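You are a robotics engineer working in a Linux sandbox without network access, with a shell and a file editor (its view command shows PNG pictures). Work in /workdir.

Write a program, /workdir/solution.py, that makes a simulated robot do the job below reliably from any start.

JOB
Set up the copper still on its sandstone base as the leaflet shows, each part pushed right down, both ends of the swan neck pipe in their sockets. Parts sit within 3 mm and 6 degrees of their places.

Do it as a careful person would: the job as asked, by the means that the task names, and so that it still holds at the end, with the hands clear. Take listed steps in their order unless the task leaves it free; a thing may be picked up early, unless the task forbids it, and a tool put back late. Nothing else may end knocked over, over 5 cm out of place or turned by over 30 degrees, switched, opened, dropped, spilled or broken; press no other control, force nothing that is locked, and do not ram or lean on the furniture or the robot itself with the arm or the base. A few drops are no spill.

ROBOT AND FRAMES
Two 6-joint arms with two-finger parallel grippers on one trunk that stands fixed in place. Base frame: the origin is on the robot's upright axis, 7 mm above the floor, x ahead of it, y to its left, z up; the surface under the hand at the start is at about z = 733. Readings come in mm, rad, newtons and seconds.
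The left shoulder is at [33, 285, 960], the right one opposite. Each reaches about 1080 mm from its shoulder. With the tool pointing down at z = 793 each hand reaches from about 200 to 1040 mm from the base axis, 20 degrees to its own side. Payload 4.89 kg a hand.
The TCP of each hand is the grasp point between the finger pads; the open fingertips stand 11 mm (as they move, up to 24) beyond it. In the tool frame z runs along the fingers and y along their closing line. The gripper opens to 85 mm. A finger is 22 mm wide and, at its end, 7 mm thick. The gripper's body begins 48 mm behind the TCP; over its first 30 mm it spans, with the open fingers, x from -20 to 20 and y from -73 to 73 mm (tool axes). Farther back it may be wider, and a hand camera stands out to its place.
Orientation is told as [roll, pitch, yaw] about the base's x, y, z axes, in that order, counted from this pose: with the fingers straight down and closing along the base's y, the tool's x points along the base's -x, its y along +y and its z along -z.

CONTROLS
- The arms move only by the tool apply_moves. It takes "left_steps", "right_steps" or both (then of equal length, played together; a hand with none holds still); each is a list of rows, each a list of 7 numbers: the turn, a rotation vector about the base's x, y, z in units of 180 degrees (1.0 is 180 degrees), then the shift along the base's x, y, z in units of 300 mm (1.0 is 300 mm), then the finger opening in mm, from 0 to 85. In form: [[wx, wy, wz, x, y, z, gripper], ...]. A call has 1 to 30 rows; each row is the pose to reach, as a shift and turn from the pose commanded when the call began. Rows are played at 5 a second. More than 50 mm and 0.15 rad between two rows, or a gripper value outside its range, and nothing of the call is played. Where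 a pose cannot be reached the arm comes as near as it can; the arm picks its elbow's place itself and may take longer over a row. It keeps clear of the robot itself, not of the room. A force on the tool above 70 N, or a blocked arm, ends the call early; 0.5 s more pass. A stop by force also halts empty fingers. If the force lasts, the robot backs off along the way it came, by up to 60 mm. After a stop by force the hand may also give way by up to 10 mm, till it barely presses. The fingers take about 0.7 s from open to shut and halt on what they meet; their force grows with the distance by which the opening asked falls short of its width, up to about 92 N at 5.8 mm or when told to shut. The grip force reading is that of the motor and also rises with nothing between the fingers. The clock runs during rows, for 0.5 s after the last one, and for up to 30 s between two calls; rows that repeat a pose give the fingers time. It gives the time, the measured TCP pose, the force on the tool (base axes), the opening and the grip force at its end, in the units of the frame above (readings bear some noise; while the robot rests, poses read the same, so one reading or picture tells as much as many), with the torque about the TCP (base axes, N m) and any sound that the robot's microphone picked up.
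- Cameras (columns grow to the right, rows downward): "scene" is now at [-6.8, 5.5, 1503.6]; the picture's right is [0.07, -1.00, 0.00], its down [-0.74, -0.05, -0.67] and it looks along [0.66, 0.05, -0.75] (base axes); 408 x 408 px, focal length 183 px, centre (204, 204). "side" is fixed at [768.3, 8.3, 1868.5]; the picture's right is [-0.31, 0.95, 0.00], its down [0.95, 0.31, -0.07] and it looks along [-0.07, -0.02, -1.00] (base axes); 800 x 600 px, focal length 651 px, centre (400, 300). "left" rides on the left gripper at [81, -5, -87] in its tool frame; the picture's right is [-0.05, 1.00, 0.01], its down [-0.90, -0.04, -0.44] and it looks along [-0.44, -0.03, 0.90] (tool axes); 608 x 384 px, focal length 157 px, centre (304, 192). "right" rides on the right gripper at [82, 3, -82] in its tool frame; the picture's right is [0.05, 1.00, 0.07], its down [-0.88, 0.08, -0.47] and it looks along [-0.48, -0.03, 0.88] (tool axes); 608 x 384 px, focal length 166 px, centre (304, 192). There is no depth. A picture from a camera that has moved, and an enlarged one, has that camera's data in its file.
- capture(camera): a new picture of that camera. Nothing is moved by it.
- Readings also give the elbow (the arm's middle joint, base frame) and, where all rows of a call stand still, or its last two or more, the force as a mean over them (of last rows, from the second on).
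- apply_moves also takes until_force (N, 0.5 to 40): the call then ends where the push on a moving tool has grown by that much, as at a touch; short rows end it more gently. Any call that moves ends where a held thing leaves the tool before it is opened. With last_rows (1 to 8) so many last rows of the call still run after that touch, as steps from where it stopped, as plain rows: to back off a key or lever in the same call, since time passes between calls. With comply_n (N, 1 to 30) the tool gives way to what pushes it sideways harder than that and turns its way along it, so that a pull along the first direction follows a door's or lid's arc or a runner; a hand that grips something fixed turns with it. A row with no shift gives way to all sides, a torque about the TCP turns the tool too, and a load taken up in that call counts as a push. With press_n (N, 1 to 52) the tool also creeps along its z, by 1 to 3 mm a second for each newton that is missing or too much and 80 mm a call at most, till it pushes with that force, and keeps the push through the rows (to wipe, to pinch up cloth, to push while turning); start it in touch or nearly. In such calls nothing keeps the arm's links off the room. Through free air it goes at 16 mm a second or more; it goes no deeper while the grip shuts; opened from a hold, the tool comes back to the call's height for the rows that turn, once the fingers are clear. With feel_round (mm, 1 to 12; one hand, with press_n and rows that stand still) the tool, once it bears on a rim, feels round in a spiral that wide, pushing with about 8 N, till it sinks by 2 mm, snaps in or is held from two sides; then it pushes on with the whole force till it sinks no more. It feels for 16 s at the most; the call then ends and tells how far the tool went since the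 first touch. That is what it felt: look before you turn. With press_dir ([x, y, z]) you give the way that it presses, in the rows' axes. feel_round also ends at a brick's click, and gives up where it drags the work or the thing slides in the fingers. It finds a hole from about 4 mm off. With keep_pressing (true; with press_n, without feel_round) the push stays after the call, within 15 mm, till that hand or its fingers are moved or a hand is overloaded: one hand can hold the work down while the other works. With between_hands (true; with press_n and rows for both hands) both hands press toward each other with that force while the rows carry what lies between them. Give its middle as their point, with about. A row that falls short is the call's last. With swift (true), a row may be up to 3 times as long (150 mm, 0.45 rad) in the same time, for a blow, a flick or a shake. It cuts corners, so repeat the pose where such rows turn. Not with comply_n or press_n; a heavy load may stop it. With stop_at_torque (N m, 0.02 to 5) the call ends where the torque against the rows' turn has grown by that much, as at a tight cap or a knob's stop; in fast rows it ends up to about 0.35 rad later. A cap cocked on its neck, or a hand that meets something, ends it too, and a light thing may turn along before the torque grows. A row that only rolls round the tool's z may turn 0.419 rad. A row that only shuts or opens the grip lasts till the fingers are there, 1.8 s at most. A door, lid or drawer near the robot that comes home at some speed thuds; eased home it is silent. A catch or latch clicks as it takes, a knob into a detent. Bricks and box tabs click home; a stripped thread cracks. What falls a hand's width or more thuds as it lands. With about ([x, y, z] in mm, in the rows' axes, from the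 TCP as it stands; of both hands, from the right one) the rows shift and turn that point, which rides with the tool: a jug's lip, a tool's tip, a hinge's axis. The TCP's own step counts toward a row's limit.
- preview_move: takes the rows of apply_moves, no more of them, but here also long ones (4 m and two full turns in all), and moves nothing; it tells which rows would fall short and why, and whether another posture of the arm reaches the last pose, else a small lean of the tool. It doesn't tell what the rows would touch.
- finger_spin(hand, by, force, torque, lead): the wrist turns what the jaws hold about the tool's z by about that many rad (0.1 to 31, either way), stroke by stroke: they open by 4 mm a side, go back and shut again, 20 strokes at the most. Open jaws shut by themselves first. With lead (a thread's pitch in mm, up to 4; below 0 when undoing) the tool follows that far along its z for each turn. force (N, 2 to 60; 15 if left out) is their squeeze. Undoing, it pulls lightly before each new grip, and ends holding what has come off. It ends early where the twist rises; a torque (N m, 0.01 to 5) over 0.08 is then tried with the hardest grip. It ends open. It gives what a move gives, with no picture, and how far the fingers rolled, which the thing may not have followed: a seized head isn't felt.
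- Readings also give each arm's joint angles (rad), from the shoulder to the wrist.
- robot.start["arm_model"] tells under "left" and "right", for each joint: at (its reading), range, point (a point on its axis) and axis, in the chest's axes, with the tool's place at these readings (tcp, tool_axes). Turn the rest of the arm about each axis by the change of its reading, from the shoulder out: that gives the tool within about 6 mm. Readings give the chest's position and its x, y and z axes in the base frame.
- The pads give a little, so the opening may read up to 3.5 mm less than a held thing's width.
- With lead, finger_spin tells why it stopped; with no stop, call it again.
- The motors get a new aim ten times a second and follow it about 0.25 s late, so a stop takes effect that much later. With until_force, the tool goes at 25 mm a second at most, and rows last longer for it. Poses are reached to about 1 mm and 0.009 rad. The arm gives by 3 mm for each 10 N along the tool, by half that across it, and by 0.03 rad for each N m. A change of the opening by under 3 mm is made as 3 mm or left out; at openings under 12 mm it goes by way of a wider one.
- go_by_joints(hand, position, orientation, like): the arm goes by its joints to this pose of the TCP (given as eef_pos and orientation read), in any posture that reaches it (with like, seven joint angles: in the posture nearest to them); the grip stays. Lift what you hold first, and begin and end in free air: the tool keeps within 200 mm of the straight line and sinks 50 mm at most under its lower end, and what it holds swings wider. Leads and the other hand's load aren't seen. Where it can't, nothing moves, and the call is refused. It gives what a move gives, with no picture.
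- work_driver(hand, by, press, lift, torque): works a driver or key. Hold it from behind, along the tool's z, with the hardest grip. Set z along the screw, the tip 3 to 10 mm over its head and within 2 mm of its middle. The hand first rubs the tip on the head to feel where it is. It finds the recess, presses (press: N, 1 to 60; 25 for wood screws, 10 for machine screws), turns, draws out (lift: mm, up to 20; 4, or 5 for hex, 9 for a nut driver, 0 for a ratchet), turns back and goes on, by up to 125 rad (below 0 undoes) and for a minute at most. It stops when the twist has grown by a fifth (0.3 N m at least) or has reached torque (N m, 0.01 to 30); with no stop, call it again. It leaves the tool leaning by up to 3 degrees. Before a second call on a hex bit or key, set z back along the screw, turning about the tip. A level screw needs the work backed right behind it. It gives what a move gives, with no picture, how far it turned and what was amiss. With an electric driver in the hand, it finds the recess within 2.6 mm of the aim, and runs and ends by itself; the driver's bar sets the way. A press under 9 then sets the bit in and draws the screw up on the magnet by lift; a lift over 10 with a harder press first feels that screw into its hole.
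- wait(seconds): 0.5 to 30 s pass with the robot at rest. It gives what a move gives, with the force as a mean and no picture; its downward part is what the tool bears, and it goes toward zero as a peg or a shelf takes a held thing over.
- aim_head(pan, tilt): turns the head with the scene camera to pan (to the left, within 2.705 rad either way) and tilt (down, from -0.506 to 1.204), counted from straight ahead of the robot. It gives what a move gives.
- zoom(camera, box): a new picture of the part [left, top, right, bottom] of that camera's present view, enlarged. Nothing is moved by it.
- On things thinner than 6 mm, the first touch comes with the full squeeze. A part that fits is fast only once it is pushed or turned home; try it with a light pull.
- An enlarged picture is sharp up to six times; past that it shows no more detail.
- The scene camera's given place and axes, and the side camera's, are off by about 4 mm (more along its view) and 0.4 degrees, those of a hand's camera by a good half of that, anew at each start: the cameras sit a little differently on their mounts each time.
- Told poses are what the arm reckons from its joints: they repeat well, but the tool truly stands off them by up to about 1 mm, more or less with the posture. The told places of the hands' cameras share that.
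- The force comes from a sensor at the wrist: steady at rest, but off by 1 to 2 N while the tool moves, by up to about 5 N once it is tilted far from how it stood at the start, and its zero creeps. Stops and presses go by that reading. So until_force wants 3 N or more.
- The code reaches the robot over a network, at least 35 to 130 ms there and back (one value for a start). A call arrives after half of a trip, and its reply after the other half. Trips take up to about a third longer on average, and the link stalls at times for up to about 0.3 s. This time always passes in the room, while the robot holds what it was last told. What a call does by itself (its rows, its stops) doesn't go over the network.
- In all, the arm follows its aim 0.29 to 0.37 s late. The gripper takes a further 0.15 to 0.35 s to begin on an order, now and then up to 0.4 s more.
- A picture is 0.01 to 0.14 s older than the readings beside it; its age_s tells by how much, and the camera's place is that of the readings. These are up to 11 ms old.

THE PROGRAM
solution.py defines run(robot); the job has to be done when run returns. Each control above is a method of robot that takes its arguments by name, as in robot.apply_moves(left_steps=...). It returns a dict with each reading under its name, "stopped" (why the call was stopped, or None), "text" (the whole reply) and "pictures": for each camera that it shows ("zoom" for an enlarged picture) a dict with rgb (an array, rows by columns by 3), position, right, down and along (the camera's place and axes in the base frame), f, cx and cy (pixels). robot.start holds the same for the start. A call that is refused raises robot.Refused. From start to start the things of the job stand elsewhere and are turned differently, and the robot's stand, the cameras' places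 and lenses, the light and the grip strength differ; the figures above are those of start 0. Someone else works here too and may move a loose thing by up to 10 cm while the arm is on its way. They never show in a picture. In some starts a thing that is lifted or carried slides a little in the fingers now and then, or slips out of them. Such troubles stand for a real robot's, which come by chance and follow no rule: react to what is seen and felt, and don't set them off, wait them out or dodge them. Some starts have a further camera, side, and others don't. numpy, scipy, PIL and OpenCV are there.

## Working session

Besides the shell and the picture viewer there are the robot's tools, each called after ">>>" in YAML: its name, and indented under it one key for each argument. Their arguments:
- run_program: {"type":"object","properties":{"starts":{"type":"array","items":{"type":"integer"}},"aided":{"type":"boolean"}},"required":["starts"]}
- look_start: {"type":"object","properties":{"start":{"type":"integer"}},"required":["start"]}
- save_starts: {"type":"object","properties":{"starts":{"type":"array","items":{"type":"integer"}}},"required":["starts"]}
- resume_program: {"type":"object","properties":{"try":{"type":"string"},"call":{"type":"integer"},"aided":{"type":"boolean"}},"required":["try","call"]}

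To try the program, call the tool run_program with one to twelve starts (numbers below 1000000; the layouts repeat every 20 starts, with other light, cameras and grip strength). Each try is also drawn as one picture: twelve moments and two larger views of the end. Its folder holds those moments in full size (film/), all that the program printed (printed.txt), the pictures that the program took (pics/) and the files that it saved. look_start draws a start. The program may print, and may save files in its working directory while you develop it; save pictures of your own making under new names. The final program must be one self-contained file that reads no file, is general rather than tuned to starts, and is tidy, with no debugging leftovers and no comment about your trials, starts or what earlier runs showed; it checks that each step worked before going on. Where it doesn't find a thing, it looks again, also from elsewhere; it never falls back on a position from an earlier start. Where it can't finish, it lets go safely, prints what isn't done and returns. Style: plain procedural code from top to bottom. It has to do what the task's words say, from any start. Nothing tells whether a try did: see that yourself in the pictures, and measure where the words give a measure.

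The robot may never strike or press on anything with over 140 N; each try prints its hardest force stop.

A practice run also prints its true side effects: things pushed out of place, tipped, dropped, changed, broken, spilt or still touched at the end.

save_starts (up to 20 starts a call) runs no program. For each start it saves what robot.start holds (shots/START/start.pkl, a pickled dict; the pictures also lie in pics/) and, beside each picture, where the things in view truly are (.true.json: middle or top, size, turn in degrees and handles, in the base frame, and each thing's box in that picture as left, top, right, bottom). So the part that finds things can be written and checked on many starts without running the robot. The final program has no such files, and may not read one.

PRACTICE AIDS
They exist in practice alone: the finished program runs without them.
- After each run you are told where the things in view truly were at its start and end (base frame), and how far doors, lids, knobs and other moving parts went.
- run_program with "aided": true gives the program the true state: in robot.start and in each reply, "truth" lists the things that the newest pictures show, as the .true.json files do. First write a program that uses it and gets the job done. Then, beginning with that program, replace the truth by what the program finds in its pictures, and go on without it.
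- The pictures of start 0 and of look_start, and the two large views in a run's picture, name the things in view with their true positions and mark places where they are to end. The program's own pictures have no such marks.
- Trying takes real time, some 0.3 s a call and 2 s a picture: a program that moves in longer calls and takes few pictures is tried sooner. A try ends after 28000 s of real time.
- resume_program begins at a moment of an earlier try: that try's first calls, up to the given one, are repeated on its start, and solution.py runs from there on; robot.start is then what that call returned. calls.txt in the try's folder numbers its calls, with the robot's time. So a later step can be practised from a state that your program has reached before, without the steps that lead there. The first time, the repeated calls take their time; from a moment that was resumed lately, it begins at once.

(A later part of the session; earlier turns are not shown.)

```bash
cd /workdir && ls && wc -l src/*.py hook.py && cat build.sh && cat src/a_head.py src/b_mesh.py src/c_shapes.py
```

```text
ba.py
build.sh
dev.py
ex1.py
ex2.py
ex3.py
ex4.py
hook.py
lg.py
lib0.py
m_base.py
models_dev.py
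mont.py
pics
rect.py
runs
shots
solution.py
src
start0
sub.py
t1.py
t2.py
t3.py
t4.py
t5.py
t6.py
t7.py
t8.py
t9.py
tr.py
truths.py
   72 src/a_head.py
   66 src/b_mesh.py
   66 src/c_shapes.py
  105 src/d_fit.py
  139 src/e_find.py
  115 src/f_room.py
   74 src/g_move.py
  242 src/h_look.py
  336 src/i_job.py
   48 hook.py
 1263 total
#!/bin/bash
cd /workdir; cat src/*.py > solution.py; [ "$1" = final ] || cat hook.py >> solution.py; python3 -c "exec(open('solution.py').read())"
"""Sets up the copper still in the order of its leaflet.

Every thing has a small mesh (mm, at scale 1). Its outline is searched for in the pictures and then
fitted to their edges. Poses are 4 x 4 matrices in the base frame.
"""
import cv2
import numpy as np
from scipy.spatial import cKDTree
from scipy.spatial.transform import Rotation


# ---------------------------------------------------------------- poses

def make_pose(place, yaw=0.0):
    pose = np.eye(4)
    pose[:3, :3] = turn([0, 0, yaw])
    pose[:3, 3] = place
    return pose


def turn(vector):
    return Rotation.from_rotvec(vector).as_matrix()


def turn_between(a, b):
    return Rotation.from_matrix(b[:3, :3] @ a[:3, :3].T).as_rotvec()


def apply(pose, points):
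    return np.asarray(points, float) @ pose[:3, :3].T + pose[:3, 3]


def yaw_of(pose):
    """Heading of a thing or of a tool that points down; both have their y to the left at zero."""
    return np.arctan2(-pose[0, 1], pose[1, 1])


def tilt_of(pose):
    return np.arccos(np.clip(pose[2, 2], -1, 1))


def wrap(angle):
    return (angle + np.pi) % (2 * np.pi) - np.pi


def unit(vectors):
    return vectors / (np.linalg.norm(vectors, axis=-1, keepdims=True) + 1e-12)


def nudge(pose, shift=(0, 0, 0), about=(0, 0, 0)):
    """The pose shifted along and turned about its own axes."""
    change = make_pose(shift)
    change[:3, :3] = turn(about)
    return pose @ change


def raised(pose, height):
    return make_pose([0, 0, height]) @ pose


def at_height(pose, height):
    return raised(pose, height - pose[2, 3])


def distance(a, b):
    return np.linalg.norm(a[:3, 3] - b[:3, 3])


def tool_pose(place, yaw):
    """The tool pointing straight down."""
    return make_pose(place, yaw) @ np.diag([-1.0, 1.0, -1.0, 1.0])


# ---------------------------------------------------------------- shapes

def loft(rings):
    """Triangles that join a row of closed rings of points."""
    a, d = rings[:-1], rings[1:]
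    b, c = np.roll(a, -1, axis=1), np.roll(d, -1, axis=1)
    return np.concatenate([np.stack([a, b, c], 2), np.stack([a, c, d], 2)]).reshape(-1, 3, 3)


def lathe(profile, x=0.0, y=0.0, sides=36):
    """A round body from (radius, height) pairs: out along the foot, up the outside, down the inside."""
    a = np.arange(sides) * 2 * np.pi / sides
    return loft(np.array([np.c_[x + r * np.cos(a), y + r * np.sin(a), np.full(sides, z)] for r, z in profile]))


def block(profile, x=0.0, y=0.0):
    """A square body from (half length, half width, height) rows, ordered as for lathe."""
    return loft(np.array([[(x + a, y - b, z), (x + a, y + b, z), (x - a, y + b, z), (x - a, y - b, z)]
                          for a, b, z in profile], float))


def box(x, y, half_x, half_y, low, high):
    return block([(0, 0, low), (half_x, half_y, low), (half_x, half_y, high), (0, 0, high)], x, y)


def tube(path, radius, sides=16):
    """A closed tube along (x, z) points."""
    path = np.insert(np.array(path, float), 1, 0, axis=1)
    runs = unit(np.diff(path, axis=0))
    ways = unit(np.r_[runs[:1], runs] + np.r_[runs, runs[-1:]])
    a = np.arange(sides)[:, None] * 2 * np.pi / sides
    rings = [p + radius * (np.cos(a) * [0, 1, 0] + np.sin(a) * np.cross(w, [0, 1, 0])) for p, w in zip(path, ways)]
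    return loft(np.array([path[0] + 0 * a] + rings + [path[-1] + 0 * a]))


def scatter(faces, weights, count):
    """Points spread over the triangles by their weights, and the triangle of each."""
    total = np.cumsum(weights)
    index = np.searchsorted(total, (np.arange(count) + 0.5) * total[-1] / count)
    return np.einsum("nc,nck->nk", np.random.default_rng(0).dirichlet([1, 1, 1], count), faces[index]), index


def make_shape(*pieces):
    """Joins (colour, triangles) pieces and lists their ridges, each with the normals of its two faces."""
    faces, colours, ends, normals = [], [], [], []
    for colour, triangles in pieces:
        cross = np.cross(triangles[:, 1] - triangles[:, 0], triangles[:, 2] - triangles[:, 0])
        real = np.linalg.norm(cross, axis=1) > 1e-6
        faces.append(triangles[real])
        colours += [colour] * int(real.sum())
        seen = {}
        for corners, normal in zip(triangles[real].round(6).tolist(), unit(cross[real])):
            for a, b in zip(corners, corners[1:] + corners[:1]):
                other = seen.pop((*b, *a), None)
                if other is None:
                    seen[(*a, *b)] = normal
                elif np.cross(normal, other) @ unit(np.subtract(b, a)) > 0.004:
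                    ends.append((a, b))
                    normals.append((normal, other))
    faces, normals = np.concatenate(faces), np.array(normals)
    areas = np.linalg.norm(np.cross(faces[:, 1] - faces[:, 0], faces[:, 2] - faces[:, 0]), axis=1) / 2
    return {"faces": faces, "colours": np.array(colours), "ends": np.array(ends), "normals": normals,
            "sharp": (normals[:, 0] * normals[:, 1]).sum(1) < 0.73,
            "spots": scatter(faces, areas, int(min(areas.sum() / 14, 5000)))[0]}


def ring(inner, outer, low, high, x=0.0, y=0.0):
    return lathe([(inner, low), (outer, low), (outer, high), (inner, high), (inner, low)], x, y)


def bend(x, z, radius, start, end):
    return [(x + radius * np.cos(a), z + radius * np.sin(a)) for a in np.radians(np.linspace(start, end, 6))]


SHAPES = {
    "base": make_shape(
        ("stone", box(0, 0, 135, 74.8, 0, 18.4)),
        ("brass", ring(20.8, 25.3, 20, 26, x=-70)),
        ("brass", ring(22.8, 25.2, 20, 26, x=75)),
        ("iron", block([(0, 0, 20), (8.8, 8.8, 20), (8.8, 8.8, 87.7), (5.8, 5.8, 87.7), (5.8, 5.8, 118),
                        (0, 0, 118)], 75, 48))),
    "burner": make_shape(
        ("brass", lathe([(0, 0.5), (19, 0.5), (19, 22), (7, 27), (6, 33), (3, 33), (3, 40), (0, 40)]))),
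    "stove": make_shape(("iron", ring(27.2, 30, 0.2, 55.8))),
    "pot": make_shape(
        ("copper", lathe([(0, 0), (26.3, 0), (26.3, 6), (30.5, 6), (33, 8), (37.5, 14), (41, 22), (42, 27),
                          (40.7, 33), (37.2, 40), (30.5, 47), (24.5, 52.2), (24.5, 73.8), (22.2, 73.8),
                          (22.2, 8), (0, 8)]))),
    "column": make_shape(
        ("brass", lathe([(0, 0), (20.6, 0), (20.6, 9), (24.5, 9), (24.5, 39.7), (22, 39.7), (21.5, 12),
                         (18, 3), (0, 3)]))),
    "dome": make_shape(
        ("copper", lathe([(0, 0), (20.6, 0), (20.6, 9), (25.5, 9), (28, 14), (29, 20), (28.3, 28), (23.2, 35),
                          (16, 41), (9, 46), (8.5, 58), (6.4, 58), (5.3, 46), (0, 46)]))),
    "flask": make_shape(
        ("blue", lathe([(0, 0.5), (21, 0.5), (21, 36), (11, 48), (11, 60), (7.8, 60), (7.8, 4), (0, 4)]))),
    "bracket": make_shape(
        ("iron", ring(19, 27, 0, 7, x=-48)),
        ("iron", block([(6.8, 6.8, 0), (11, 11, 0), (11, 11, 24), (6.8, 6.8, 24), (6.8, 6.8, 0)])),
        ("iron", box(-16.5, 0, 5.5, 7, 0, 7))),
    "cooler": make_shape(
        ("copper", lathe([(0, 0), (18, 0), (18, 10), (26, 10), (26, 72.5), (23, 76), (8.5, 76), (8.5, 86.8),
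                          (6.1, 86.8), (5.3, 75), (0, 75)]))),
    "pipe": make_shape(
        ("copper", tube([(-72.5, 52)] + bend(-60, 77.8, 12.5, 180, 83) + bend(60, 62.8, 12.5, 83, 0)
                        + [(72.5, 0)], 4.45)),
        ("sleeve", tube([(-26.3, 85.9), (27.3, 79.2)], 8))),
    "holder": make_shape(
        ("wood", box(0, 0, 95, 30, 0, 12)),
        ("wood", box(-72.5, 0, 13.5, 13.5, 12, 78)),
        ("wood", box(72.5, 0, 13.5, 13.5, 12, 26))),
    "leaflet": make_shape(
        ("paper", block([(0, 0, 0), (212, 97, 0), (212, 1, 269), (0, 0, 269)]))),
}


# The parts in the leaflet's order. Each has its height over the table once it is in, its yaw against the base
# (None if it is round), how deep it goes in, how high over its foot the fingertips end, its width there along its y,
# the tilts (degrees) at which it lies when it has fallen over, and the mouths that take it (a thing, and x, y on it).
FIELDS = ("height", "yaw", "depth", "tips", "width", "tilts", "mouths")
PARTS = {name: dict(zip(FIELDS, values)) for name, *values in (
    ("burner", 20, None, 6, 10, 38, (90, 130), [("base", -70, 0)]),
    ("stove", 20, None, 24, 29, 60, (90,), [("base", -70, 0)]),
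    ("pot", 70, None, 6, 55, 49, (70, 90, 110, 180), [("stove", 0, 0)]),
    ("column", 135, None, 9, 15, 49, (90, 180), [("pot", 0, 0)]),
    ("dome", 166, None, 9, 8, 58, (70, 90, 110, 125), [("column", 0, 0)]),
    ("flask", 20, None, 6, 17, 42, (90,), [("base", 75, 0)]),
    ("bracket", 88, np.pi / 2, 30, 4, 22, (90, 195), [("base", 75, 48)]),
    ("cooler", 85, None, 10, 43, 52, (90,), [("bracket", -48, 0)]),
    ("pipe", 160, 0.0, 12, 67, 16, (87, -87), [("dome", 0, 0), ("cooler", 0, 0)]),
)}
```

```bash
cd /workdir && cat src/d_fit.py src/e_find.py
```

```text
# ---------------------------------------------------------------- outlines and their fit to edges

def project(view, points):
    local = (points - view["pose"][:3, 3]) @ view["pose"][:3, :3]
    return view["centre"] + view["f"] * local[..., :2] / np.maximum(local[..., 2:], 1.0)


def in_picture(view, pixels, margin=2):
    return ((pixels > margin) & (pixels < np.array(view["rgb"].shape[1::-1]) - 1 - margin)).all(-1)


def sample(image, pixels):
    pixels = pixels.astype(np.float32)
    return cv2.remap(image, pixels[..., 0], pixels[..., 1], cv2.INTER_LINEAR, borderMode=cv2.BORDER_REPLICATE)


def hidden(points, faces, eye, slack=1.5):
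    """Which points lie more than slack behind one of the triangles, as seen from eye."""
    corners = faces - eye
    corners = corners[np.linalg.det(corners) < -1e-3]
    rays = (points - eye).astype(np.float32)
    mix = np.linalg.inv(corners).astype(np.float32)
    a, b, c = (mix[:, :, k] @ rays.T for k in range(3))
    behind = a + b + c > 1 + slack / np.linalg.norm(rays, axis=1)
    return (behind & (a > 0) & (b > 0) & (c > 0)).any(0)


def outline(shape, eye, count):
    """Evenly spread points, with their directions, on the edges that show from eye (in the shape's frame)."""
    ends = shape["ends"]
    facing = np.einsum("efk,ek->ef", shape["normals"], eye - ends[:, 0]) > 0
    ends = ends[(facing[:, 0] != facing[:, 1]) | (facing[:, 0] & shape["sharp"])]
    lengths = np.linalg.norm(unit(ends[:, 1] - eye) - unit(ends[:, 0] - eye), axis=1)
    total = np.cumsum(lengths)
    marks = (np.arange(count) + 0.5) * total[-1] / count
    index = np.searchsorted(total, marks)
    runs = ends[index, 1] - ends[index, 0]
    points = ends[index, 1] - runs * ((total[index] - marks) / lengths[index])[:, None]
    shown = ~hidden(points, shape["faces"], eye)
    return points[shown], unit(runs[shown])


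def outline_in_view(view, shape, pose, scale, count):
    """The outline's points in the base frame, their pixels and their normals in the picture."""
    eye = view["pose"][:3, 3]
    points, ways = outline(shape, apply(np.linalg.inv(pose), eye) / scale, count)
    points, ways = apply(pose, points * scale), ways @ pose[:3, :3].T
    pixels = project(view, points)
    across = unit(project(view, points + 0.1 * ways) - pixels)[:, ::-1] * [1, -1]
    shown = in_picture(view, pixels) & ~hidden(points, view["cover"], eye)
    return points[shown], pixels[shown], across[shown]


def nearest_edges(view, pixels, across, reach):
    """For each pixel, the offset along its normal to the likeliest edge within reach, and that edge's strength."""
    steps = np.arange(-np.ceil(2.5 * reach) - 2, np.ceil(2.5 * reach) + 2.1, 0.5)
    lines = pixels[:, None] + steps[:, None] * across[:, None]
    along = (across[:, ::-1] * [1, -1])[:, None]
    profile = np.mean([sample(view["smooth"], lines + k * along) for k in (-1.5, 0, 1.5)], axis=0)
    slope = np.linalg.norm(profile[:, 2:] - profile[:, :-2], axis=2)
    before, here, after = slope[:, :-2], slope[:, 1:-1], slope[:, 2:]
    offsets = steps[2:-2] + 0.25 * (after - before) / np.maximum(2 * here - before - after, 1e-6)
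    peaks = here * ((here >= before) & (here > after) & (here > view["grain"]))
    best = (np.arange(len(pixels)), np.argmax(peaks ** 0.7 * np.exp(-0.5 * (offsets / reach) ** 2), axis=1))
    return np.where(peaks[best] > 0, offsets[best], 0), peaks[best]


def edge_equations(view, shape, pose, scale, reach_mm, count):
    """Outline points, how their offsets (mm) grow with their motion, the offsets, and weights."""
    points, pixels, across = outline_in_view(view, shape, pose, scale, count)
    if len(points) < 10:
        return np.zeros((0, 3)), np.zeros((0, 3)), np.zeros(0), np.zeros(0)
    local = (points - view["pose"][:3, 3]) @ view["pose"][:3, :3]
    pixel_mm = local[:, 2] / view["f"]
    reach = np.clip(reach_mm / np.median(pixel_mm), 1.0, 16.0)
    offsets, strength = nearest_edges(view, pixels, across, reach)
    gradient = np.c_[across, -(across * local[:, :2]).sum(1) / local[:, 2]] @ view["pose"][:3, :3].T
    weights = strength / (strength + view["grain"]) / (1 + (offsets / reach) ** 2) ** 2 / (reach * pixel_mm) ** 2
    return points, gradient, offsets * pixel_mm, weights


def motion_rows(pose, points, gradient):
    """How the offsets change as the points shift along, turn about and grow from the axes of pose."""
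    points, gradient = apply(np.linalg.inv(pose), points), gradient @ pose[:3, :3]
    return np.c_[gradient, np.cross(points, gradient), (points * gradient).sum(1)]


def fit(view, shape, pose, scale, freedom, reach_mm, frame=None):
    """Draws a pose and scale onto the nearest edges.

    freedom tells how far they may be off: along and about the axes of frame (else the shape's own), and in scale.
    """
    frame = pose if frame is None else frame
    in_frame = np.linalg.inv(frame) @ pose
    stiffness = 1 / (np.array(freedom, float) + 1e-6) ** 2
    gone = np.zeros(7)
    for reach in list(np.geomspace(max(reach_mm, 0.6), 0.5, 7)) + [0.4]:
        points, gradient, offsets, weights = edge_equations(view, shape, frame @ in_frame, scale, reach, 300)
        rows = motion_rows(frame, points, gradient)
        step = np.linalg.solve(np.diag(stiffness) + rows.T @ (rows * weights[:, None]),
                               rows.T @ (weights * offsets) - stiffness * gone)
        gone += step
        frame, scale = nudge(frame, step[:3], step[3:6]), scale * (1 + step[6])
    return frame @ in_frame, scale

# ---------------------------------------------------------------- finding things in a picture

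# Hue (degrees), saturation, and brightness as a share of the table's: each from, to.
COLOURS = {
    "stone": (5, 44, 0.33, 0.70, 0.85, 99), "wood": (12, 44, 0.33, 0.74, 0.45, 2.2),
    "paper": (-40, 100, -1, 0.38, 1.05, 99), "copper": (-10, 33, 0.57, 2, 0.15, 99),
    "brass": (28, 72, 0.50, 2, 0.20, 99), "blue": (203, 245, 0.44, 2, 0.15, 2.5),
    "iron": (-99, 999, -1, 2, -1, 0.42), "sleeve": (0, 45, 0.20, 0.72, 0.20, 1.0),
}

# How far a pose may be off, as fit takes it.
STANDING = (20, 20, 0, 0, 0, 0.3, 0.003)
ANY_SIZE = (30, 30, 0, 0, 0, 0.3, 0.05)
CLOSE_UP = (2, 2, 0, 0, 0, 0.03, 0.01)
IN_HAND = (8, 0.5, 8, 0.002, 0.2, 0.002, 0)
ANY_POSE = (20, 20, 20, 0.1, 0.1, 0.1, 0)

# Matches that need no second thought, and the poorest that count.
SURE, LIKELY = 0.8, 0.6
SIZES = (0.93, 1.0, 1.07)


def make_view(picture):
    """A picture with its camera's pose and the maps that searches and fits work on."""
    pose = make_pose(picture["position"])
    pose[:3, :3] = Rotation.from_matrix(np.c_[picture["right"], picture["down"], picture["along"]]).as_matrix()
    smooth = cv2.GaussianBlur(picture["rgb"].astype(np.float32), (0, 0), 0.7)
    gx, gy = cv2.Sobel(smooth, -1, 1, 0) / 8, cv2.Sobel(smooth, -1, 0, 1) / 8
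    xx, yy, xy = (gx * gx).sum(2), (gy * gy).sum(2), (gx * gy).sum(2)
    grain = max(1.5, 1.5 * float(np.sqrt(np.median(xx + yy))))
    edges = np.dstack([xx - yy, 2 * xy]) / (xx + yy + (2.5 * grain) ** 2)[..., None]
    hsv = cv2.cvtColor(smooth, cv2.COLOR_RGB2HSV)
    hsv[..., 0] = (hsv[..., 0] + 60) % 360 - 60
    table = ((abs(hsv[..., 0] - 160) < 85) | (hsv[..., 1] < 0.15)) & (hsv[..., 2] > 50)
    hsv[..., 2] /= np.median(hsv[..., 2][table]) if table.mean() > 0.05 else 90
    return {"rgb": picture["rgb"], "pose": pose, "f": picture["f"], "smooth": smooth, "grain": grain,
            "centre": np.array([picture["cx"], picture["cy"]]) - 0.5, "edges": edges, "hsv": hsv,
            "table": table.astype(np.float32), "cover": np.zeros((0, 3, 3))}


def likeness(hsv, colour):
    """From 0 to 1, how well each pixel has one of the COLOURS."""
    low, high = np.array(COLOURS[colour], np.float32).reshape(3, 2).T
    like = np.clip(0.5 + np.minimum(hsv - low, high - hsv) / np.float32([8, 0.1, 0.15]), 0, 1).prod(-1)
    glint = (colour in ("copper", "brass")) & (hsv[..., 2] > 1.6) & (hsv[..., 0] < 75)
    return np.maximum(like, np.float32(0.6) * glint)


def extent(shape):
    """The middle of a shape and half its size along its axes."""
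    low, high = shape["faces"].min((0, 1)), shape["faces"].max((0, 1))
    return (low + high) / 2, (high - low) / 2


def agreement(edges, pixels, across):
    """From -1 to 1, how well the picture's edges at these pixels lie at right angles to across."""
    found = sample(edges, pixels)
    return found[..., 0] * (across[:, 0] ** 2 - across[:, 1] ** 2) + found[..., 1] * 2 * across.prod(1)


def match(view, shape, pose, scale):
    """From 0 to 1, how well the picture shows this shape at this pose, by its edges and its colours."""
    _, pixels, across = outline_in_view(view, shape, pose, scale, 300)
    if len(pixels) < 25:
        return 0.0
    near = pixels + np.array([-1, 0, 1])[:, None, None] * across
    edges = np.clip((agreement(view["edges"], near, across).max(0) - 0.25) / 0.45, 0, 1).mean()
    eye, faces = view["pose"][:3, 3], apply(pose, shape["faces"] * scale)
    spots, index = scatter(faces, np.maximum(-np.linalg.det(faces - eye), 0), 150)
    pixels = project(view, spots)
    shown = in_picture(view, pixels) & ~hidden(spots, np.r_[faces, view["cover"]], eye)
    if not shown.any():
        return 0.0
    hsv = view["hsv"][tuple(pixels[shown, ::-1].round().astype(int).T)]
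    wanted = shape["colours"][index][shown]
    share = sum(likeness(hsv[wanted == colour], colour).sum() for colour in set(wanted)) / len(wanted)
    return float(edges * min(1.0, 0.4 + share))


def best_of(findings):
    return max(findings, key=lambda finding: finding[0], default=(0.0, None, None))


def track(view, shape, pose, scale, freedom, reach_mm, frame=None):
    """Fits a pose that is nearly right. Gives a finding: match, pose and scale."""
    pose, scale = fit(view, shape, pose, scale, freedom, reach_mm, frame)
    return match(view, shape, pose, scale), pose, scale


def search(view, shape, poses, scale, span, step, freedom, tool=None):
    """Tries the poses, shifted by up to span over the table or between a tool's fingers, and fits the best few."""
    marks = np.arange(-np.ceil(span / step), np.ceil(span / step) + 1) * step
    axes = np.eye(3)[:2] if tool is None else tool[:3, [0, 2]].T
    shifts = np.stack(np.meshgrid(marks, marks), -1).reshape(-1, 2) @ axes
    depth = max(apply(np.linalg.inv(view["pose"]) @ poses[0], extent(shape)[0] * scale)[2], 50)
    edges = cv2.GaussianBlur(view["edges"], (0, 0), max(0.6 * step * view["f"] / depth, 0.5))
    tried = []
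    for pose in poses:
        points, _, across = outline_in_view(view, shape, pose, scale, 160)
        if len(points) >= 15:
            pixels = project(view, points + shifts[:, None])
            scores = (agreement(edges, pixels, across) * in_picture(view, pixels)).sum(1) / (len(points) + 20)
            tried.append((-scores.max(), len(tried), make_pose(shifts[scores.argmax()]) @ pose))
    return best_of(track(view, shape, pose, scale, freedom, step, tool) for _, _, pose in sorted(tried)[:6])


def colour_spots(view, colour, middle, span, radius, count):
    """The likeliest places, level with middle and within span of it, of a patch of colour with this radius."""
    step = max(radius / 6, 3.0)
    marks = np.arange(-span - 2 * radius, span + 2 * radius, step)
    places = middle + np.stack(np.meshgrid(marks, marks, [0.0]), -1)[:, :, 0]
    pixels = project(view, places)
    free = np.ones(view["rgb"].shape[:2], np.uint8)
    for corners in np.clip(project(view, view["cover"]), -9999, 9999).astype(np.int32):
        cv2.fillConvexPoly(free, corners, 0)
    patch = sample(likeness(view["hsv"], colour) * free, pixels) * in_picture(view, pixels)
    patch = cv2.GaussianBlur(patch, (0, 0), 0.8 * radius / step) * (radius / step) ** 2 / 4
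    xx, yy, xy = (cv2.Sobel(patch, -1, *order) for order in ((2, 0), (0, 2), (1, 1)))
    blob = -(xx + yy) / 2 - np.hypot((xx - yy) / 2, xy)
    peaks = (blob == cv2.dilate(blob, np.ones((7, 7)))) & (blob > 0.03)
    peaks &= np.linalg.norm(places - middle, axis=-1) <= span
    on_table = cv2.GaussianBlur(sample(view["table"], pixels) * in_picture(view, pixels), (0, 0), 1.5 * radius / step)
    return places[peaks][np.argsort(-(blob * (0.02 + on_table ** 2))[peaks])[:count]]


def find(view, shape, poses, scale, span, freedom, count=8, taken=()):
    """Looks for a shape in any of these poses, with its middle within span of the first one's and off those taken."""
    middle, half = (scale * value for value in extent(shape))
    radius = np.sqrt(np.prod(np.sort(half)[1:]))
    best = best_of([])
    for spot in colour_spots(view, shape["colours"][0], apply(poses[0], middle), span, radius, count):
        there = [make_pose((spot - apply(pose, middle)) * [1, 1, 0]) @ pose for pose in poses]
        found = search(view, shape, there, scale, 0.7 * half.max(), half.max() / 16, freedom)
        if found[0] > best[0] and all(np.linalg.norm(apply(found[1], middle) - other) > 25 for other in taken):
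            best = found
        if best[0] > SURE:
            break
    return best
```

```bash
cd /workdir && cat src/f_room.py src/g_move.py
```

```text
# ---------------------------------------------------------------- reach and room

def finger_reach(opening):
    """How far the fingertips stand beyond the TCP."""
    return 24.5 - 13.5 * (max(opening, 0) / 85) ** 2.4


def shoulder_of(hand):
    return np.array([60.0, 420.0 * hand["side"], 960.0])


def posture(hand, tool):
    """At a tool pose: how far the arm is stretched, its wrist's roll, and balls (x, y, z, radius) along its links."""
    shoulder, flange = shoulder_of(hand), apply(tool, [0, 0, -242])
    x, y, _ = flange - shoulder
    heading = np.arctan2(y, x) + hand["side"] * np.arcsin(134 / max(np.hypot(x, y), 134))
    left = np.array([-np.sin(heading), np.cos(heading), 0.0])
    outward, link = hand["side"] * left, unit(np.cross(tool[:3, 2], left))
    wrist = flange - 100 * link + 127 * outward
    stretch, way = np.linalg.norm(wrist - shoulder), unit(wrist - shoulder)
    along = min((425 ** 2 - 392 ** 2 + stretch ** 2) / (2 * stretch), 425)
    elbow = shoulder + along * way + np.sqrt(425 ** 2 - along ** 2) * np.cross(way, left)
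    links = [(shoulder - 138 * outward, elbow - 138 * outward, 62, 7), (elbow, wrist, 50, 9),
             (wrist + 30 * outward, wrist - 127 * outward, 45, 5), (flange - 130 * link, flange, 43, 5)]
    balls = np.concatenate([np.linspace([*a, radius], [*b, radius], count) for a, b, radius, count in links])
    return stretch, np.arctan2(-link @ tool[:3, 1], -link @ tool[:3, 0]), balls


def strain(hand, tool):
    """Zero where the arm is at ease at a tool pose, growing toward its limits, and infinite past them."""
    stretch, roll, _ = posture(hand, tool)
    if not 190 < stretch < 808 or abs(roll) > 2.93:
        return np.inf
    return (max(stretch - 750, 280 - stretch, 0) / 45) ** 2 + (max(abs(roll) - 2.3, 0) / 0.6) ** 2


def robot_balls(hand, tool, opening):
    """Balls that fill the fingers, the gripper, its camera and the arm."""
    tip, pad, knuckle = finger_reach(opening), opening / 2, 19 + 0.42 * opening
    finger = np.array([(x, pad + 4, tip - z, 4.5) for x in (-7, 0, 7) for z in (4.5, 13, 22)]
                      + [(0, pad + 7, tip - 33, 11), (0, pad + 12, tip - 47, 16), (0, knuckle, -58, 20),
                         (0, knuckle, -80, 21), (0, 14, -70, 22)])
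    body = [(0, 0, -110, 45), (0, 0, -150, 45), (0, 0, -195, 45), (86, 0, -98, 33), (58, 0, -120, 28)]
    balls = np.r_[finger, finger * [1, -1, 1, 1], body]
    return np.r_[np.c_[apply(tool, balls[:, :3]), balls[:, 3]], posture(hand, tool)[2]]


def spots_of(job, name):
    pose, scale = job["things"][name]
    return apply(pose, SHAPES[name]["spots"] * scale)


def obstacles(job, without):
    return cKDTree(np.concatenate([np.zeros((1, 3))] + [spots_of(job, n) for n in job["things"] if n != without]))


def gaps(job, room, balls):
    """The room between each ball and the nearest obstacle or the table."""
    nearest = room.query(balls[:, :3], distance_upper_bound=140)[0]
    return np.minimum(nearest, balls[:, 2] - job["table"]) - balls[:, 3]


def crowding(job, room, hand, tool, opening):
    """Near zero where the arm can come straight down to a tool pose with room to spare, infinite where it can't."""
    balls = robot_balls(hand, tool, opening)
    free = np.min([gaps(job, room, balls + [0, 0, height, 0]) for height in (0, 25, 60)], axis=0)
    if (free < 0.15 * balls[:, 3]).any():
        return np.inf
    return (np.exp(-free / (3 + 0.3 * balls[:, 3])) * np.minimum(balls[:, 3] / 5, 4)).sum()


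def clear_height(job, room, hand, tool):
    """The lowest height of the TCP, from that of the tool pose up, at which the arm and its load are well clear."""
    balls = robot_balls(hand, tool, max(hand["width"], hand["opening"]))
    if hand["holds"]:
        load = apply(tool @ hand["load"], SHAPES[hand["holds"]]["spots"][::10] * job["scale"])
        balls = np.r_[balls, np.c_[load, np.full(len(load), 3)]]
    for lift in range(300, -1, -15):
        if gaps(job, room, balls + [0, 0, lift, 0]).min() < 26:
            return tool[2, 3] + lift + 15
    return tool[2, 3]


def line(start, goal, step=45, spin=0.0, timing=1.0):
    """Poses that lead straight from start to goal. Of the turn, spin is made about the upright; timing delays it."""
    rest = turn_between(start, make_pose([0, 0, 0], -spin) @ goal)
    fine = np.linspace(0, 1, 400)
    gone, turned = (fine, fine ** timing) if timing >= 1 else (fine ** (1 / timing), fine)
    rows = np.cumsum(np.maximum(np.diff(gone, prepend=0) * (distance(start, goal) + 1e-6) / step,
                                np.diff(turned, prepend=0) * (abs(spin) + np.linalg.norm(rest)) / 0.14))
    poses = []
    for mark in np.linspace(0, rows[-1], int(np.ceil(rows[-1])) + 1)[1:]:
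        share = np.interp(mark, rows, turned)
        pose = make_pose(start[:3, 3] + np.interp(mark, rows, gone) * (goal - start)[:3, 3], share * spin)
        pose[:3, :3] = pose[:3, :3] @ turn(share * rest) @ start[:3, :3]
        poses.append(pose)
    return poses


def route(job, hand, goal):
    """Poses that lead over all obstacles to goal, or as low over it as is clear, turning as the wrist allows."""
    start = hand["aim"]
    spin = wrap(yaw_of(goal) - yaw_of(start))
    spin += 2 * np.pi * round((posture(hand, goal)[1] - posture(hand, start)[1] - spin) / (2 * np.pi))
    ways = [[start] + line(start, goal, 45, spin, timing) for timing in (1, 4, 0.25)]
    way = min(ways, key=lambda poses: max(790, *(posture(hand, pose)[0] for pose in poses)))
    room = obstacles(job, hand["holds"])
    heights = np.array([clear_height(job, room, hand, pose) for pose in way])
    end = at_height(goal, heights[-1])
    heights = np.max([heights, np.r_[heights[1:], 0], np.r_[0, heights[:-1]]], axis=0)
    heights = np.minimum(np.maximum.accumulate(heights), np.maximum.accumulate(heights[::-1])[::-1])
    corners = [start] + [at_height(pose, height) for pose, height in zip(way, heights)] + [end]
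    return [pose for a, b in zip(corners, corners[1:]) if not np.allclose(a, b) for pose in line(a, b, 49)] or [end]


# ---------------------------------------------------------------- moving

def note(job, reply):
    """Takes over the readings of a reply."""
    for name, hand in job["hands"].items():
        about = Rotation.from_euler("xyz", reply[name + "_orientation"]).as_rotvec()
        hand["tool"] = nudge(np.eye(4), reply[name + "_eef_pos"], about) @ tool_pose([0, 0, 0], 0)
        hand["width"] = reply[name + "_width"]


def play(job, hand, poses, **options):
    """Plays poses as rows, counted from the hand's aim (the pose last commanded). Tells why it stopped, if it did."""
    for first in range(0, len(poses), 22):
        start, batch = hand["aim"], poses[first:first + 22]
        rows = [[*turn_between(start, pose) / np.pi, *(pose - start)[:3, 3] / 300, hand["opening"]] for pose in batch]
        reply = job["robot"].apply_moves(**{hand["name"] + "_steps": np.array(rows).tolist()}, **options)
        note(job, reply)
        hand["aim"] = batch[-1]
        if reply["stopped"]:
            return reply["stopped"]
    return None


def go(job, hand, poses):
    """Moves through free air and checks that the hand got there."""
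    stopped = play(job, hand, poses)
    error = np.linalg.inv(hand["aim"]) @ hand["tool"]
    off = np.linalg.norm(error[:3, 3])
    share = 1.0 if stopped or off > 2 else 0.4
    hand["aim"] = nudge(hand["aim"], share * error[:3, 3], share * turn_between(np.eye(4), error))
    if stopped or off > 10:
        raise RuntimeError(stopped or f"the {hand['name']} hand fell short")


def travel(job, hand, goal):
    go(job, hand, route(job, hand, goal))


def ease(job, hand, goal, step=12):
    go(job, hand, line(hand["aim"], goal, step))


def come_down(job, hand, goal):
    """Goes to a pose in a tight place, from straight above."""
    way = route(job, hand, goal)
    go(job, hand, way + line(way[-1], goal, 22))


def lower(job, hand, height, force):
    """Goes straight down until the TCP is at height or meets that force. Tells whether it met it."""
    stopped = play(job, hand, line(hand["aim"], at_height(hand["aim"], height), 4), until_force=force)
    if stopped:
        hand["aim"] = at_height(hand["aim"], hand["tool"][2, 3])
    return bool(stopped)


def set_fingers(job, hand, opening):
    hand["opening"] = opening
    play(job, hand, [hand["aim"]] * 3)


def park(job, hand):
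    """Takes a hand out of the other's way and out of the head's view."""
    goal = tool_pose([440, 560 * hand["side"], 1120], 0)
    if distance(hand["aim"], goal) > 10:
        travel(job, hand, goal)


def make_way(job, hand):
    for other in job["hands"].values():
        if other is not hand:
            park(job, other)
```

```bash
cd /workdir && cat src/h_look.py; cat hook.py
```

```text
# ---------------------------------------------------------------- looking

def finger_faces(opening):
    """What the gripper hides from its camera, in the tool frame."""
    tip, pad = finger_reach(opening), opening / 2
    finger = [(pad + 7, 11.5, 7.3, tip - 40, tip + 0.5), (pad + 18, 15, 15, -45, tip - 35), (pad + 22, 20, 22, -80, -36)]
    return np.concatenate([box(0, 0, 20, 40, -80, -53)] + [box(0, side * y, *size) for y, *size in finger for side in (1, -1)])


def look(job, hand, points, margin):
    """An enlarged view, by a hand's camera, of these points and margin mm around them."""
    camera = dict(hand["lens"], pose=hand["tool"] @ hand["mount"])
    size = np.array(camera["rgb"].shape[1::-1])
    around = points[::7, None] + margin * np.r_[camera["pose"][:3, :2].T, -camera["pose"][:3, :2].T]
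    pixels = np.clip(project(camera, around), 0, size)
    low, high = pixels.min((0, 1)), pixels.max((0, 1))
    half = size / 2 * max(((high - low) / size).max(), 0.2)
    middle = np.clip((low + high) / 2, half, size - half)
    frame = np.r_[middle - half, middle + half].round().astype(int).tolist()
    view = make_view(job["robot"].zoom(camera=hand["name"], box=frame)["pictures"]["zoom"])
    return dict(view, pose=camera["pose"], tool=hand["tool"], cover=apply(hand["tool"], finger_faces(hand["width"])))


def head_picture(job):
    """A sharp picture of the whole table, joined from six enlarged ones."""
    robot = job["robot"]
    make_way(job, None)
    robot.aim_head(pan=0.0, tilt=0.82)
    lens = robot.start["pictures"]["scene"]
    side = 2 * int(min(0.265 * lens["f"], lens["cx"] / 3))
    left, top = int(lens["cx"] - 1.5 * side), int(lens["cy"] - side)
    tiles = [[robot.zoom(camera="scene", box=[x, y, x + side, y + side])["pictures"]["zoom"]
              for x in range(left, left + 3 * side, side)] for y in (top, top + side)]
    return dict(tiles[0][0], rgb=np.vstack([np.hstack([tile["rgb"] for tile in row]) for row in tiles]))


def viewpoint(job, hand, target, height, spin=0.0, lean=0.0, aside=0.0):
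    """A clear tool pose within reach from which the camera looks down on target, or None."""
    x, y, _ = target - shoulder_of(hand)
    room = obstacles(job, hand["holds"])
    for more in (0, 0.15, 0.3, 0.45, -0.2):
        upright = nudge(make_pose(target, np.arctan2(y, x)), about=[0, -lean - more, 0])
        tool = nudge(upright @ tool_pose([0, 0, height], spin), [-45, aside, 0])
        tool[2, 3] = clear_height(job, room, hand, tool)
        if strain(hand, tool) < 1.5:
            return tool
    return None


def covered(job, view, *shown):
    """The view with all other known things counted among what hides those shown."""
    faces = [apply(pose, SHAPES[name]["faces"] * scale) for name, (pose, scale) in job["things"].items()
             if name not in (*shown, "leaflet") and in_picture(view, project(view, spots_of(job, name))).any()]
    return dict(view, cover=np.concatenate([view["cover"], *faces]))


def riders_of(job, name):
    """The things that go along when this one is moved."""
    return {"base": job["seated"], "holder": ["pipe"] * job["pipe in holder"]}.get(name, [])


def put(job, name, pose):
    """Notes where a thing now is, and with it those that ride on it."""
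    things, scale = job["things"], job["scale"]
    for rider in riders_of(job, name):
        if name == "holder":
            things[rider] = (raised(pose, 14 * scale), scale)
        else:
            things[rider] = (pose @ np.linalg.inv(things[name][0]) @ things[rider][0], things[rider][1])
    things[name] = (pose, things[name][1] if name in things else scale)


def is_round(name):
    return name in PARTS and PARTS[name]["yaw"] is None


def middle_of(job, name):
    pose, scale = job["things"][name]
    return apply(pose, extent(SHAPES[name])[0] * scale)


def over_table(job, name, pose):
    """How high over the table the lowest point of a thing is at this pose."""
    return apply(pose, SHAPES[name]["faces"] * job["scale"])[..., 2].min() - job["table"]


def standing_poses(job, name, place):
    yaws = np.radians([0] if is_round(name) else range(0, 360, 6))
    return [make_pose([*place[:2], job["table"]], yaw) for yaw in yaws]


def lying_poses(job, name, place, tilt):
    """A part on the table at this tilt (degrees), in steps all the way round."""
    about = np.radians([tilt, 0, 0] if name == "pipe" else [0, tilt, 0])
    pose = nudge(nudge(np.eye(4), about=about), -extent(SHAPES[name])[0] * job["scale"])
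    pose = raised(pose, -over_table(job, name, pose))
    return [make_pose([*place[:2], 0], yaw) @ pose for yaw in np.radians(range(0, 360, 15 if is_round(name) else 6))]


def settled(job, view, name, pose):
    """A fallen part's pose, moved along the line of sight onto the table or the base, if it is about that high."""
    ray = pose[:3, 3] - view["pose"][:3, 3]
    x, y, _ = apply(np.linalg.inv(job["things"]["base"][0]) @ pose, extent(SHAPES[name])[0]) / job["scale"]
    high = over_table(job, name, pose) - (20 * job["scale"] if abs(x) < 135 and abs(y) < 75 else 0)
    if high < 0.04 * np.linalg.norm(ray):
        pose = make_pose(-high * ray / ray[2]) @ pose
    if is_round(name):
        pose = nudge(pose, about=[0, 0, np.arctan2(pose[2, 1], pose[2, 0])])
    return pose


def refind(job, view, name, span):
    """Looks for a thing where it was and then within span of that. Notes its pose and tells whether it was found."""
    view, shape, scale = covered(job, view, name, *riders_of(job, name)), SHAPES[name], job["scale"]
    taken = [middle_of(job, other) for other in job["things"] if other not in (name, *riders_of(job, name))]
    freedom = ANY_POSE if name in job["fallen"] else STANDING
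    found, place = best_of([]), [700, 0]
    if name in job["things"]:
        pose, place = job["things"][name][0], middle_of(job, name)
        found = track(view, shape, pose, scale, freedom, 2)
        if found[0] < SURE:
            found = best_of([found, search(view, shape, [pose], scale, 24, 2, freedom)])
    if span and found[0] < SURE:
        poses = standing_poses(job, name, place)
        if name in job["fallen"]:
            poses += [pose for tilt in PARTS[name]["tilts"] for pose in lying_poses(job, name, place, tilt)]
        found = best_of([found, find(view, shape, poses, scale, span, freedom, taken=taken)])
    if found[0] < LIKELY:
        return False
    put(job, name, settled(job, view, name, found[1]) if name in job["fallen"] else found[1])
    return True


def find_leaflet(job, picture):
    """Finds the leaflet by its rim, with the print painted over."""
    paper = (likeness(make_view(picture)["hsv"], "paper") > 0.5).astype(np.uint8)
    rgb = picture["rgb"].copy()
    for contour in cv2.findContours(paper, cv2.RETR_EXTERNAL, cv2.CHAIN_APPROX_SIMPLE)[0]:
        cv2.fillConvexPoly(rgb, cv2.convexHull(contour), (255, 250, 235))
    view, poses = make_view(dict(picture, rgb=rgb)), standing_poses(job, "leaflet", [700, 0])[10:21]
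    score, pose, scale = best_of(find(view, SHAPES["leaflet"], poses, size, 750, ANY_SIZE, 3) for size in SIZES)
    if score > 0.4:
        job["things"]["leaflet"] = (pose, scale)


def views_from_above(job):
    """Yields views of the table, piece by piece, from the hands' cameras."""
    for hand in job["hands"].values():
        make_way(job, hand)
        for x, y in ((480, 340), (480, 90), (820, 90), (820, 340)):
            target = np.array([x, y * hand["side"], job["table"]])
            tool = viewpoint(job, hand, target, 400)
            if tool is not None and not hand["holds"]:
                travel(job, hand, tool)
                yield look(job, hand, target[None], 280)


def find_base(job, view):
    poses = standing_poses(job, "base", [700, 0])
    score, pose, scale = best_of(find(view, SHAPES["base"], poses, size, 750, ANY_SIZE, 3) for size in SIZES)
    if score > LIKELY:
        job["things"]["base"], job["scale"] = (pose, scale), scale
    return score > LIKELY


def adjust(job, hand, views, height_known):
    """Adjusts the base's pose and size and the camera's mount until the views agree. Gives the poorest match."""
    (pose, scale), shape, mount = job["things"]["base"], SHAPES["base"], hand["mount"]
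    height, size = (0.1, 0.0005) if height_known else (20, 0.1)
    stiffness = 1 / np.r_[20, 20, height, 1e-6, 1e-6, 0.3, size, [2] * 3, [0.003] * 3, [0.2] * 3 * len(views)] ** 2
    gone = np.zeros(len(stiffness))
    for reach in np.geomspace(8, 0.5, 14):
        matrix, pull = np.diag(stiffness), -stiffness * gone
        for number, view in enumerate(views):
            own = slice(13 + 3 * number, 16 + 3 * number)
            view["pose"] = make_pose(gone[own]) @ view["tool"] @ mount
            points, gradient, offsets, weights = edge_equations(view, shape, pose, scale, reach, 400)
            rows = np.zeros((len(points), len(gone)))
            rows[:, :7] = motion_rows(pose, points, gradient)
            rows[:, 7:13] = -motion_rows(view["pose"], points, gradient)[:, :6]
            rows[:, own] = -gradient
            matrix += rows.T @ (rows * weights[:, None])
            pull += rows.T @ (weights * offsets)
        step = np.linalg.solve(matrix, pull)
        gone += step
        pose, scale = nudge(pose, step[:3], step[3:6]), scale * (1 + step[6])
        mount = nudge(mount, step[7:10], step[10:13])
    return min(match(view, shape, pose, scale) for view in views), pose, scale, mount


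def calibrate(job, hand, height_known):
    """Looks at the base from four sides to learn its size, the table's height and how the camera sits on the hand."""
    make_way(job, hand)
    for _ in range(3):
        views = []
        for stance in ((1.4, 0, 60), (0, 0.55, -90), (0, 0.55, 90), (-1.4, 0, -60)):
            tool = viewpoint(job, hand, apply(job["things"]["base"][0], [0, 0, 20]), 165, *stance)
            if tool is not None:
                travel(job, hand, tool)
                views.append(look(job, hand, spots_of(job, "base"), 25))
                if not refind(job, views[-1], "base", 0):
                    refind(job, look(job, hand, spots_of(job, "base"), 130), "base", 150)
        if len(views) >= 3:
            score, pose, scale, mount = adjust(job, hand, views, height_known)
            if score > LIKELY:
                job["things"]["base"], job["scale"], job["table"], hand["mount"] = (pose, scale), scale, pose[2, 3], mount
                return
    raise RuntimeError(f"the {hand['name']} camera's views of the base don't agree")


def survey(job, view, names):
    """Finds the named things anywhere on the table: in this view, and those that it doesn't show from above."""
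    missing = [name for name in names if not refind(job, view, name, 750)]
    for view in views_from_above(job) if missing else []:
        missing = [name for name in missing if not refind(job, view, name, 750)]
        if not missing:
            break
    return missing


def head_view(job, picture):
    """The head's view, shifted to agree with the hands on where the base is."""
    view, base = make_view(picture), job["things"]["base"][0]
    score, pose, _ = search(covered(job, view, "base"), SHAPES["base"], [base], job["scale"], 30, 2, STANDING)
    if score > LIKELY:
        view["pose"] = make_pose((base - pose)[:3, 3]) @ view["pose"]
    return view


def learn_scene(job):
    """Finds the base, calibrates both hands on it, and finds the rest."""
    picture = head_picture(job)
    find_leaflet(job, picture)
    if not find_base(job, make_view(picture)) and not any(find_base(job, view) for view in views_from_above(job)):
        raise RuntimeError("the base is nowhere to be seen")
    for number, hand in enumerate(job["hands"].values()):
        calibrate(job, hand, number > 0)
    find_leaflet(job, picture)
    names = ["holder", "pot", "cooler", "dome", "column", "burner", "stove", "bracket", "flask"]
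    survey(job, head_view(job, picture), names)


# ---- development hook
import pickle as _pk, time as _t, sys as _sys
_LOG=[];_J={};_T=[]
def _p(*a): _T.append(' '.join(str(x) for x in a))
def _wrap(name,after):
    f=globals()[name]
    def g(*a,**k):
        before={h:dict(v) for h,v in _J['job']['hands'].items()} if 'job' in _J else None
        r=f(*a,**k);after(r,before,*a,**k);return r
    globals()[name]=g
np.set_printoptions(precision=1,suppress=True,linewidth=200)
_wrap('begin',lambda r,b,*a:_J.update(job=r))
def _note(r,b,job,reply):
    _J['r']=reply
    if reply.get('stopped') and 'changed by as much' not in reply['stopped']: _p(reply['time_s'],'STOP',reply['stopped'][:80],[(h['tool'][:3,3],h['width'],h['holds']) for h in job['hands'].values()])
    ex={k:v for k,v in reply.items() if k not in('text','truth','pictures','stopped','time_s','arm_model') and not k.startswith(('left_','right_','chest','head','stop')) and 'allow' not in k}
    if ex:_p(reply['time_s'],'EXTRA',ex)
_wrap('note',_note)
def _look(v,b,job,hand,*a):
    _LOG.append(dict(rgb=v['rgb'],pose=v['pose'],f=v['f'],centre=v['centre'],tool=v['tool'],width=hand['width'],hand=hand['name'],holds=hand['holds'],load=hand.get('load'),things=dict(job['things']),seated=list(job['seated']),fallen=set(job['fallen']),inh=job['pipe in holder'],table=job['table'],scale=job['scale'],t=_J['r']['time_s'],tag=_sys._getframe(2).f_code.co_name,part=_J.get('part')))
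_wrap('look',_look)
def _head(p,b,job):
    v=make_view(p);_LOG.append(dict(rgb=v['rgb'],pose=v['pose'],f=v['f'],centre=v['centre'],things=dict(job['things']),seated=list(job['seated']),fallen=set(job['fallen']),inh=job['pipe in holder'],table=job['table'],scale=job['scale'],t=_J['r']['time_s'],tag='head',part=_J.get('part')))
_wrap('head_picture',_head)
def _search(r,b,view,shape,poses,scale,*a,**k):
    fr=_sys._getframe(2).f_code.co_name
    if fr!='find':_p('   ',len(_LOG)-1,fr,[n for n in SHAPES if SHAPES[n] is shape][0],f'{r[0]:.2f}',*(((r[1]-poses[len(poses)//2])[:3,3],f'{r[2]/_J["job"]["scale"]:.3f}') if r[1] is not None else ()))
_wrap('search',_search)
def _track(r,b,view,shape,pose,scale,*a,**k):
    fr=_sys._getframe(2).f_code.co_name
    if fr!='<genexpr>':_p('   ',len(_LOG)-1,fr,'T',[n for n in SHAPES if SHAPES[n] is shape][0],f'{r[0]:.2f}',(r[1]-pose)[:3,3],f'{r[2]/_J["job"]["scale"]:.3f}')
_wrap('track',_track)
_wrap('find',lambda r,b,view,shape,*a,**k:_p('   ',len(_LOG)-1,'FIND',[n for n in SHAPES if SHAPES[n] is shape][0],f'{r[0]:.2f}',*((r[1][:3,3],f'{np.degrees(tilt_of(r[1])):.0f}') if r[1] is not None else ())))
_wrap('adjust',lambda r,b,job,hand,*a:_p('adjust',f'{r[0]:.2f}',r[1][:3,3],f'yaw {np.degrees(yaw_of(r[1])):.1f} len {r[2]*270:.1f}',(r[3]-hand['mount'])[:3,3]))
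def _load(r,b,job,hand,view):
    a=b[hand['name']]['load'];_p('    load change',(hand['load']-a)[:3,3],np.degrees(turn_between(a,hand['load'])),'w',hand['width'])
_wrap('check_load',_load)
_wrap('lower',lambda r,b,job,hand,h,force:_p('    lower',force,r,'z',hand['tool'][2,3],'dev',(hand['tool']-hand['aim'])[:3,3],_J['r'][hand['name']+'_force']))
_wrap('push_home',lambda r,b,job,hand,goal,*a:_p('    HIGH',hand['holds'],f'{r:.1f}',_J['r']['time_s']))
_wrap('best_grip',lambda r,b,job,name,pl:(_J.update(part=name),_p(_J['r']['time_s'],'GRIP',name,r[0]['name'],r[1][:3,3],f'yaw {np.degrees(yaw_of(r[1])):.0f} lean {np.degrees(np.arcsin(r[1][2,0])):.0f}')))
_run=run;_print=print
def print(*a):_p('!!',_J['r']['time_s'],*a);_print(_J['r']['time_s'],_J.get('part'),*[str(x)[:75] for x in a])
def run(robot):
    try:_run(robot)
    finally:
        _pk.dump(_LOG,open('log.pkl','wb'));open('trace.txt','w').write('\n'.join(_T)+'\n');_print('cpu',round(_t.process_time()))
```

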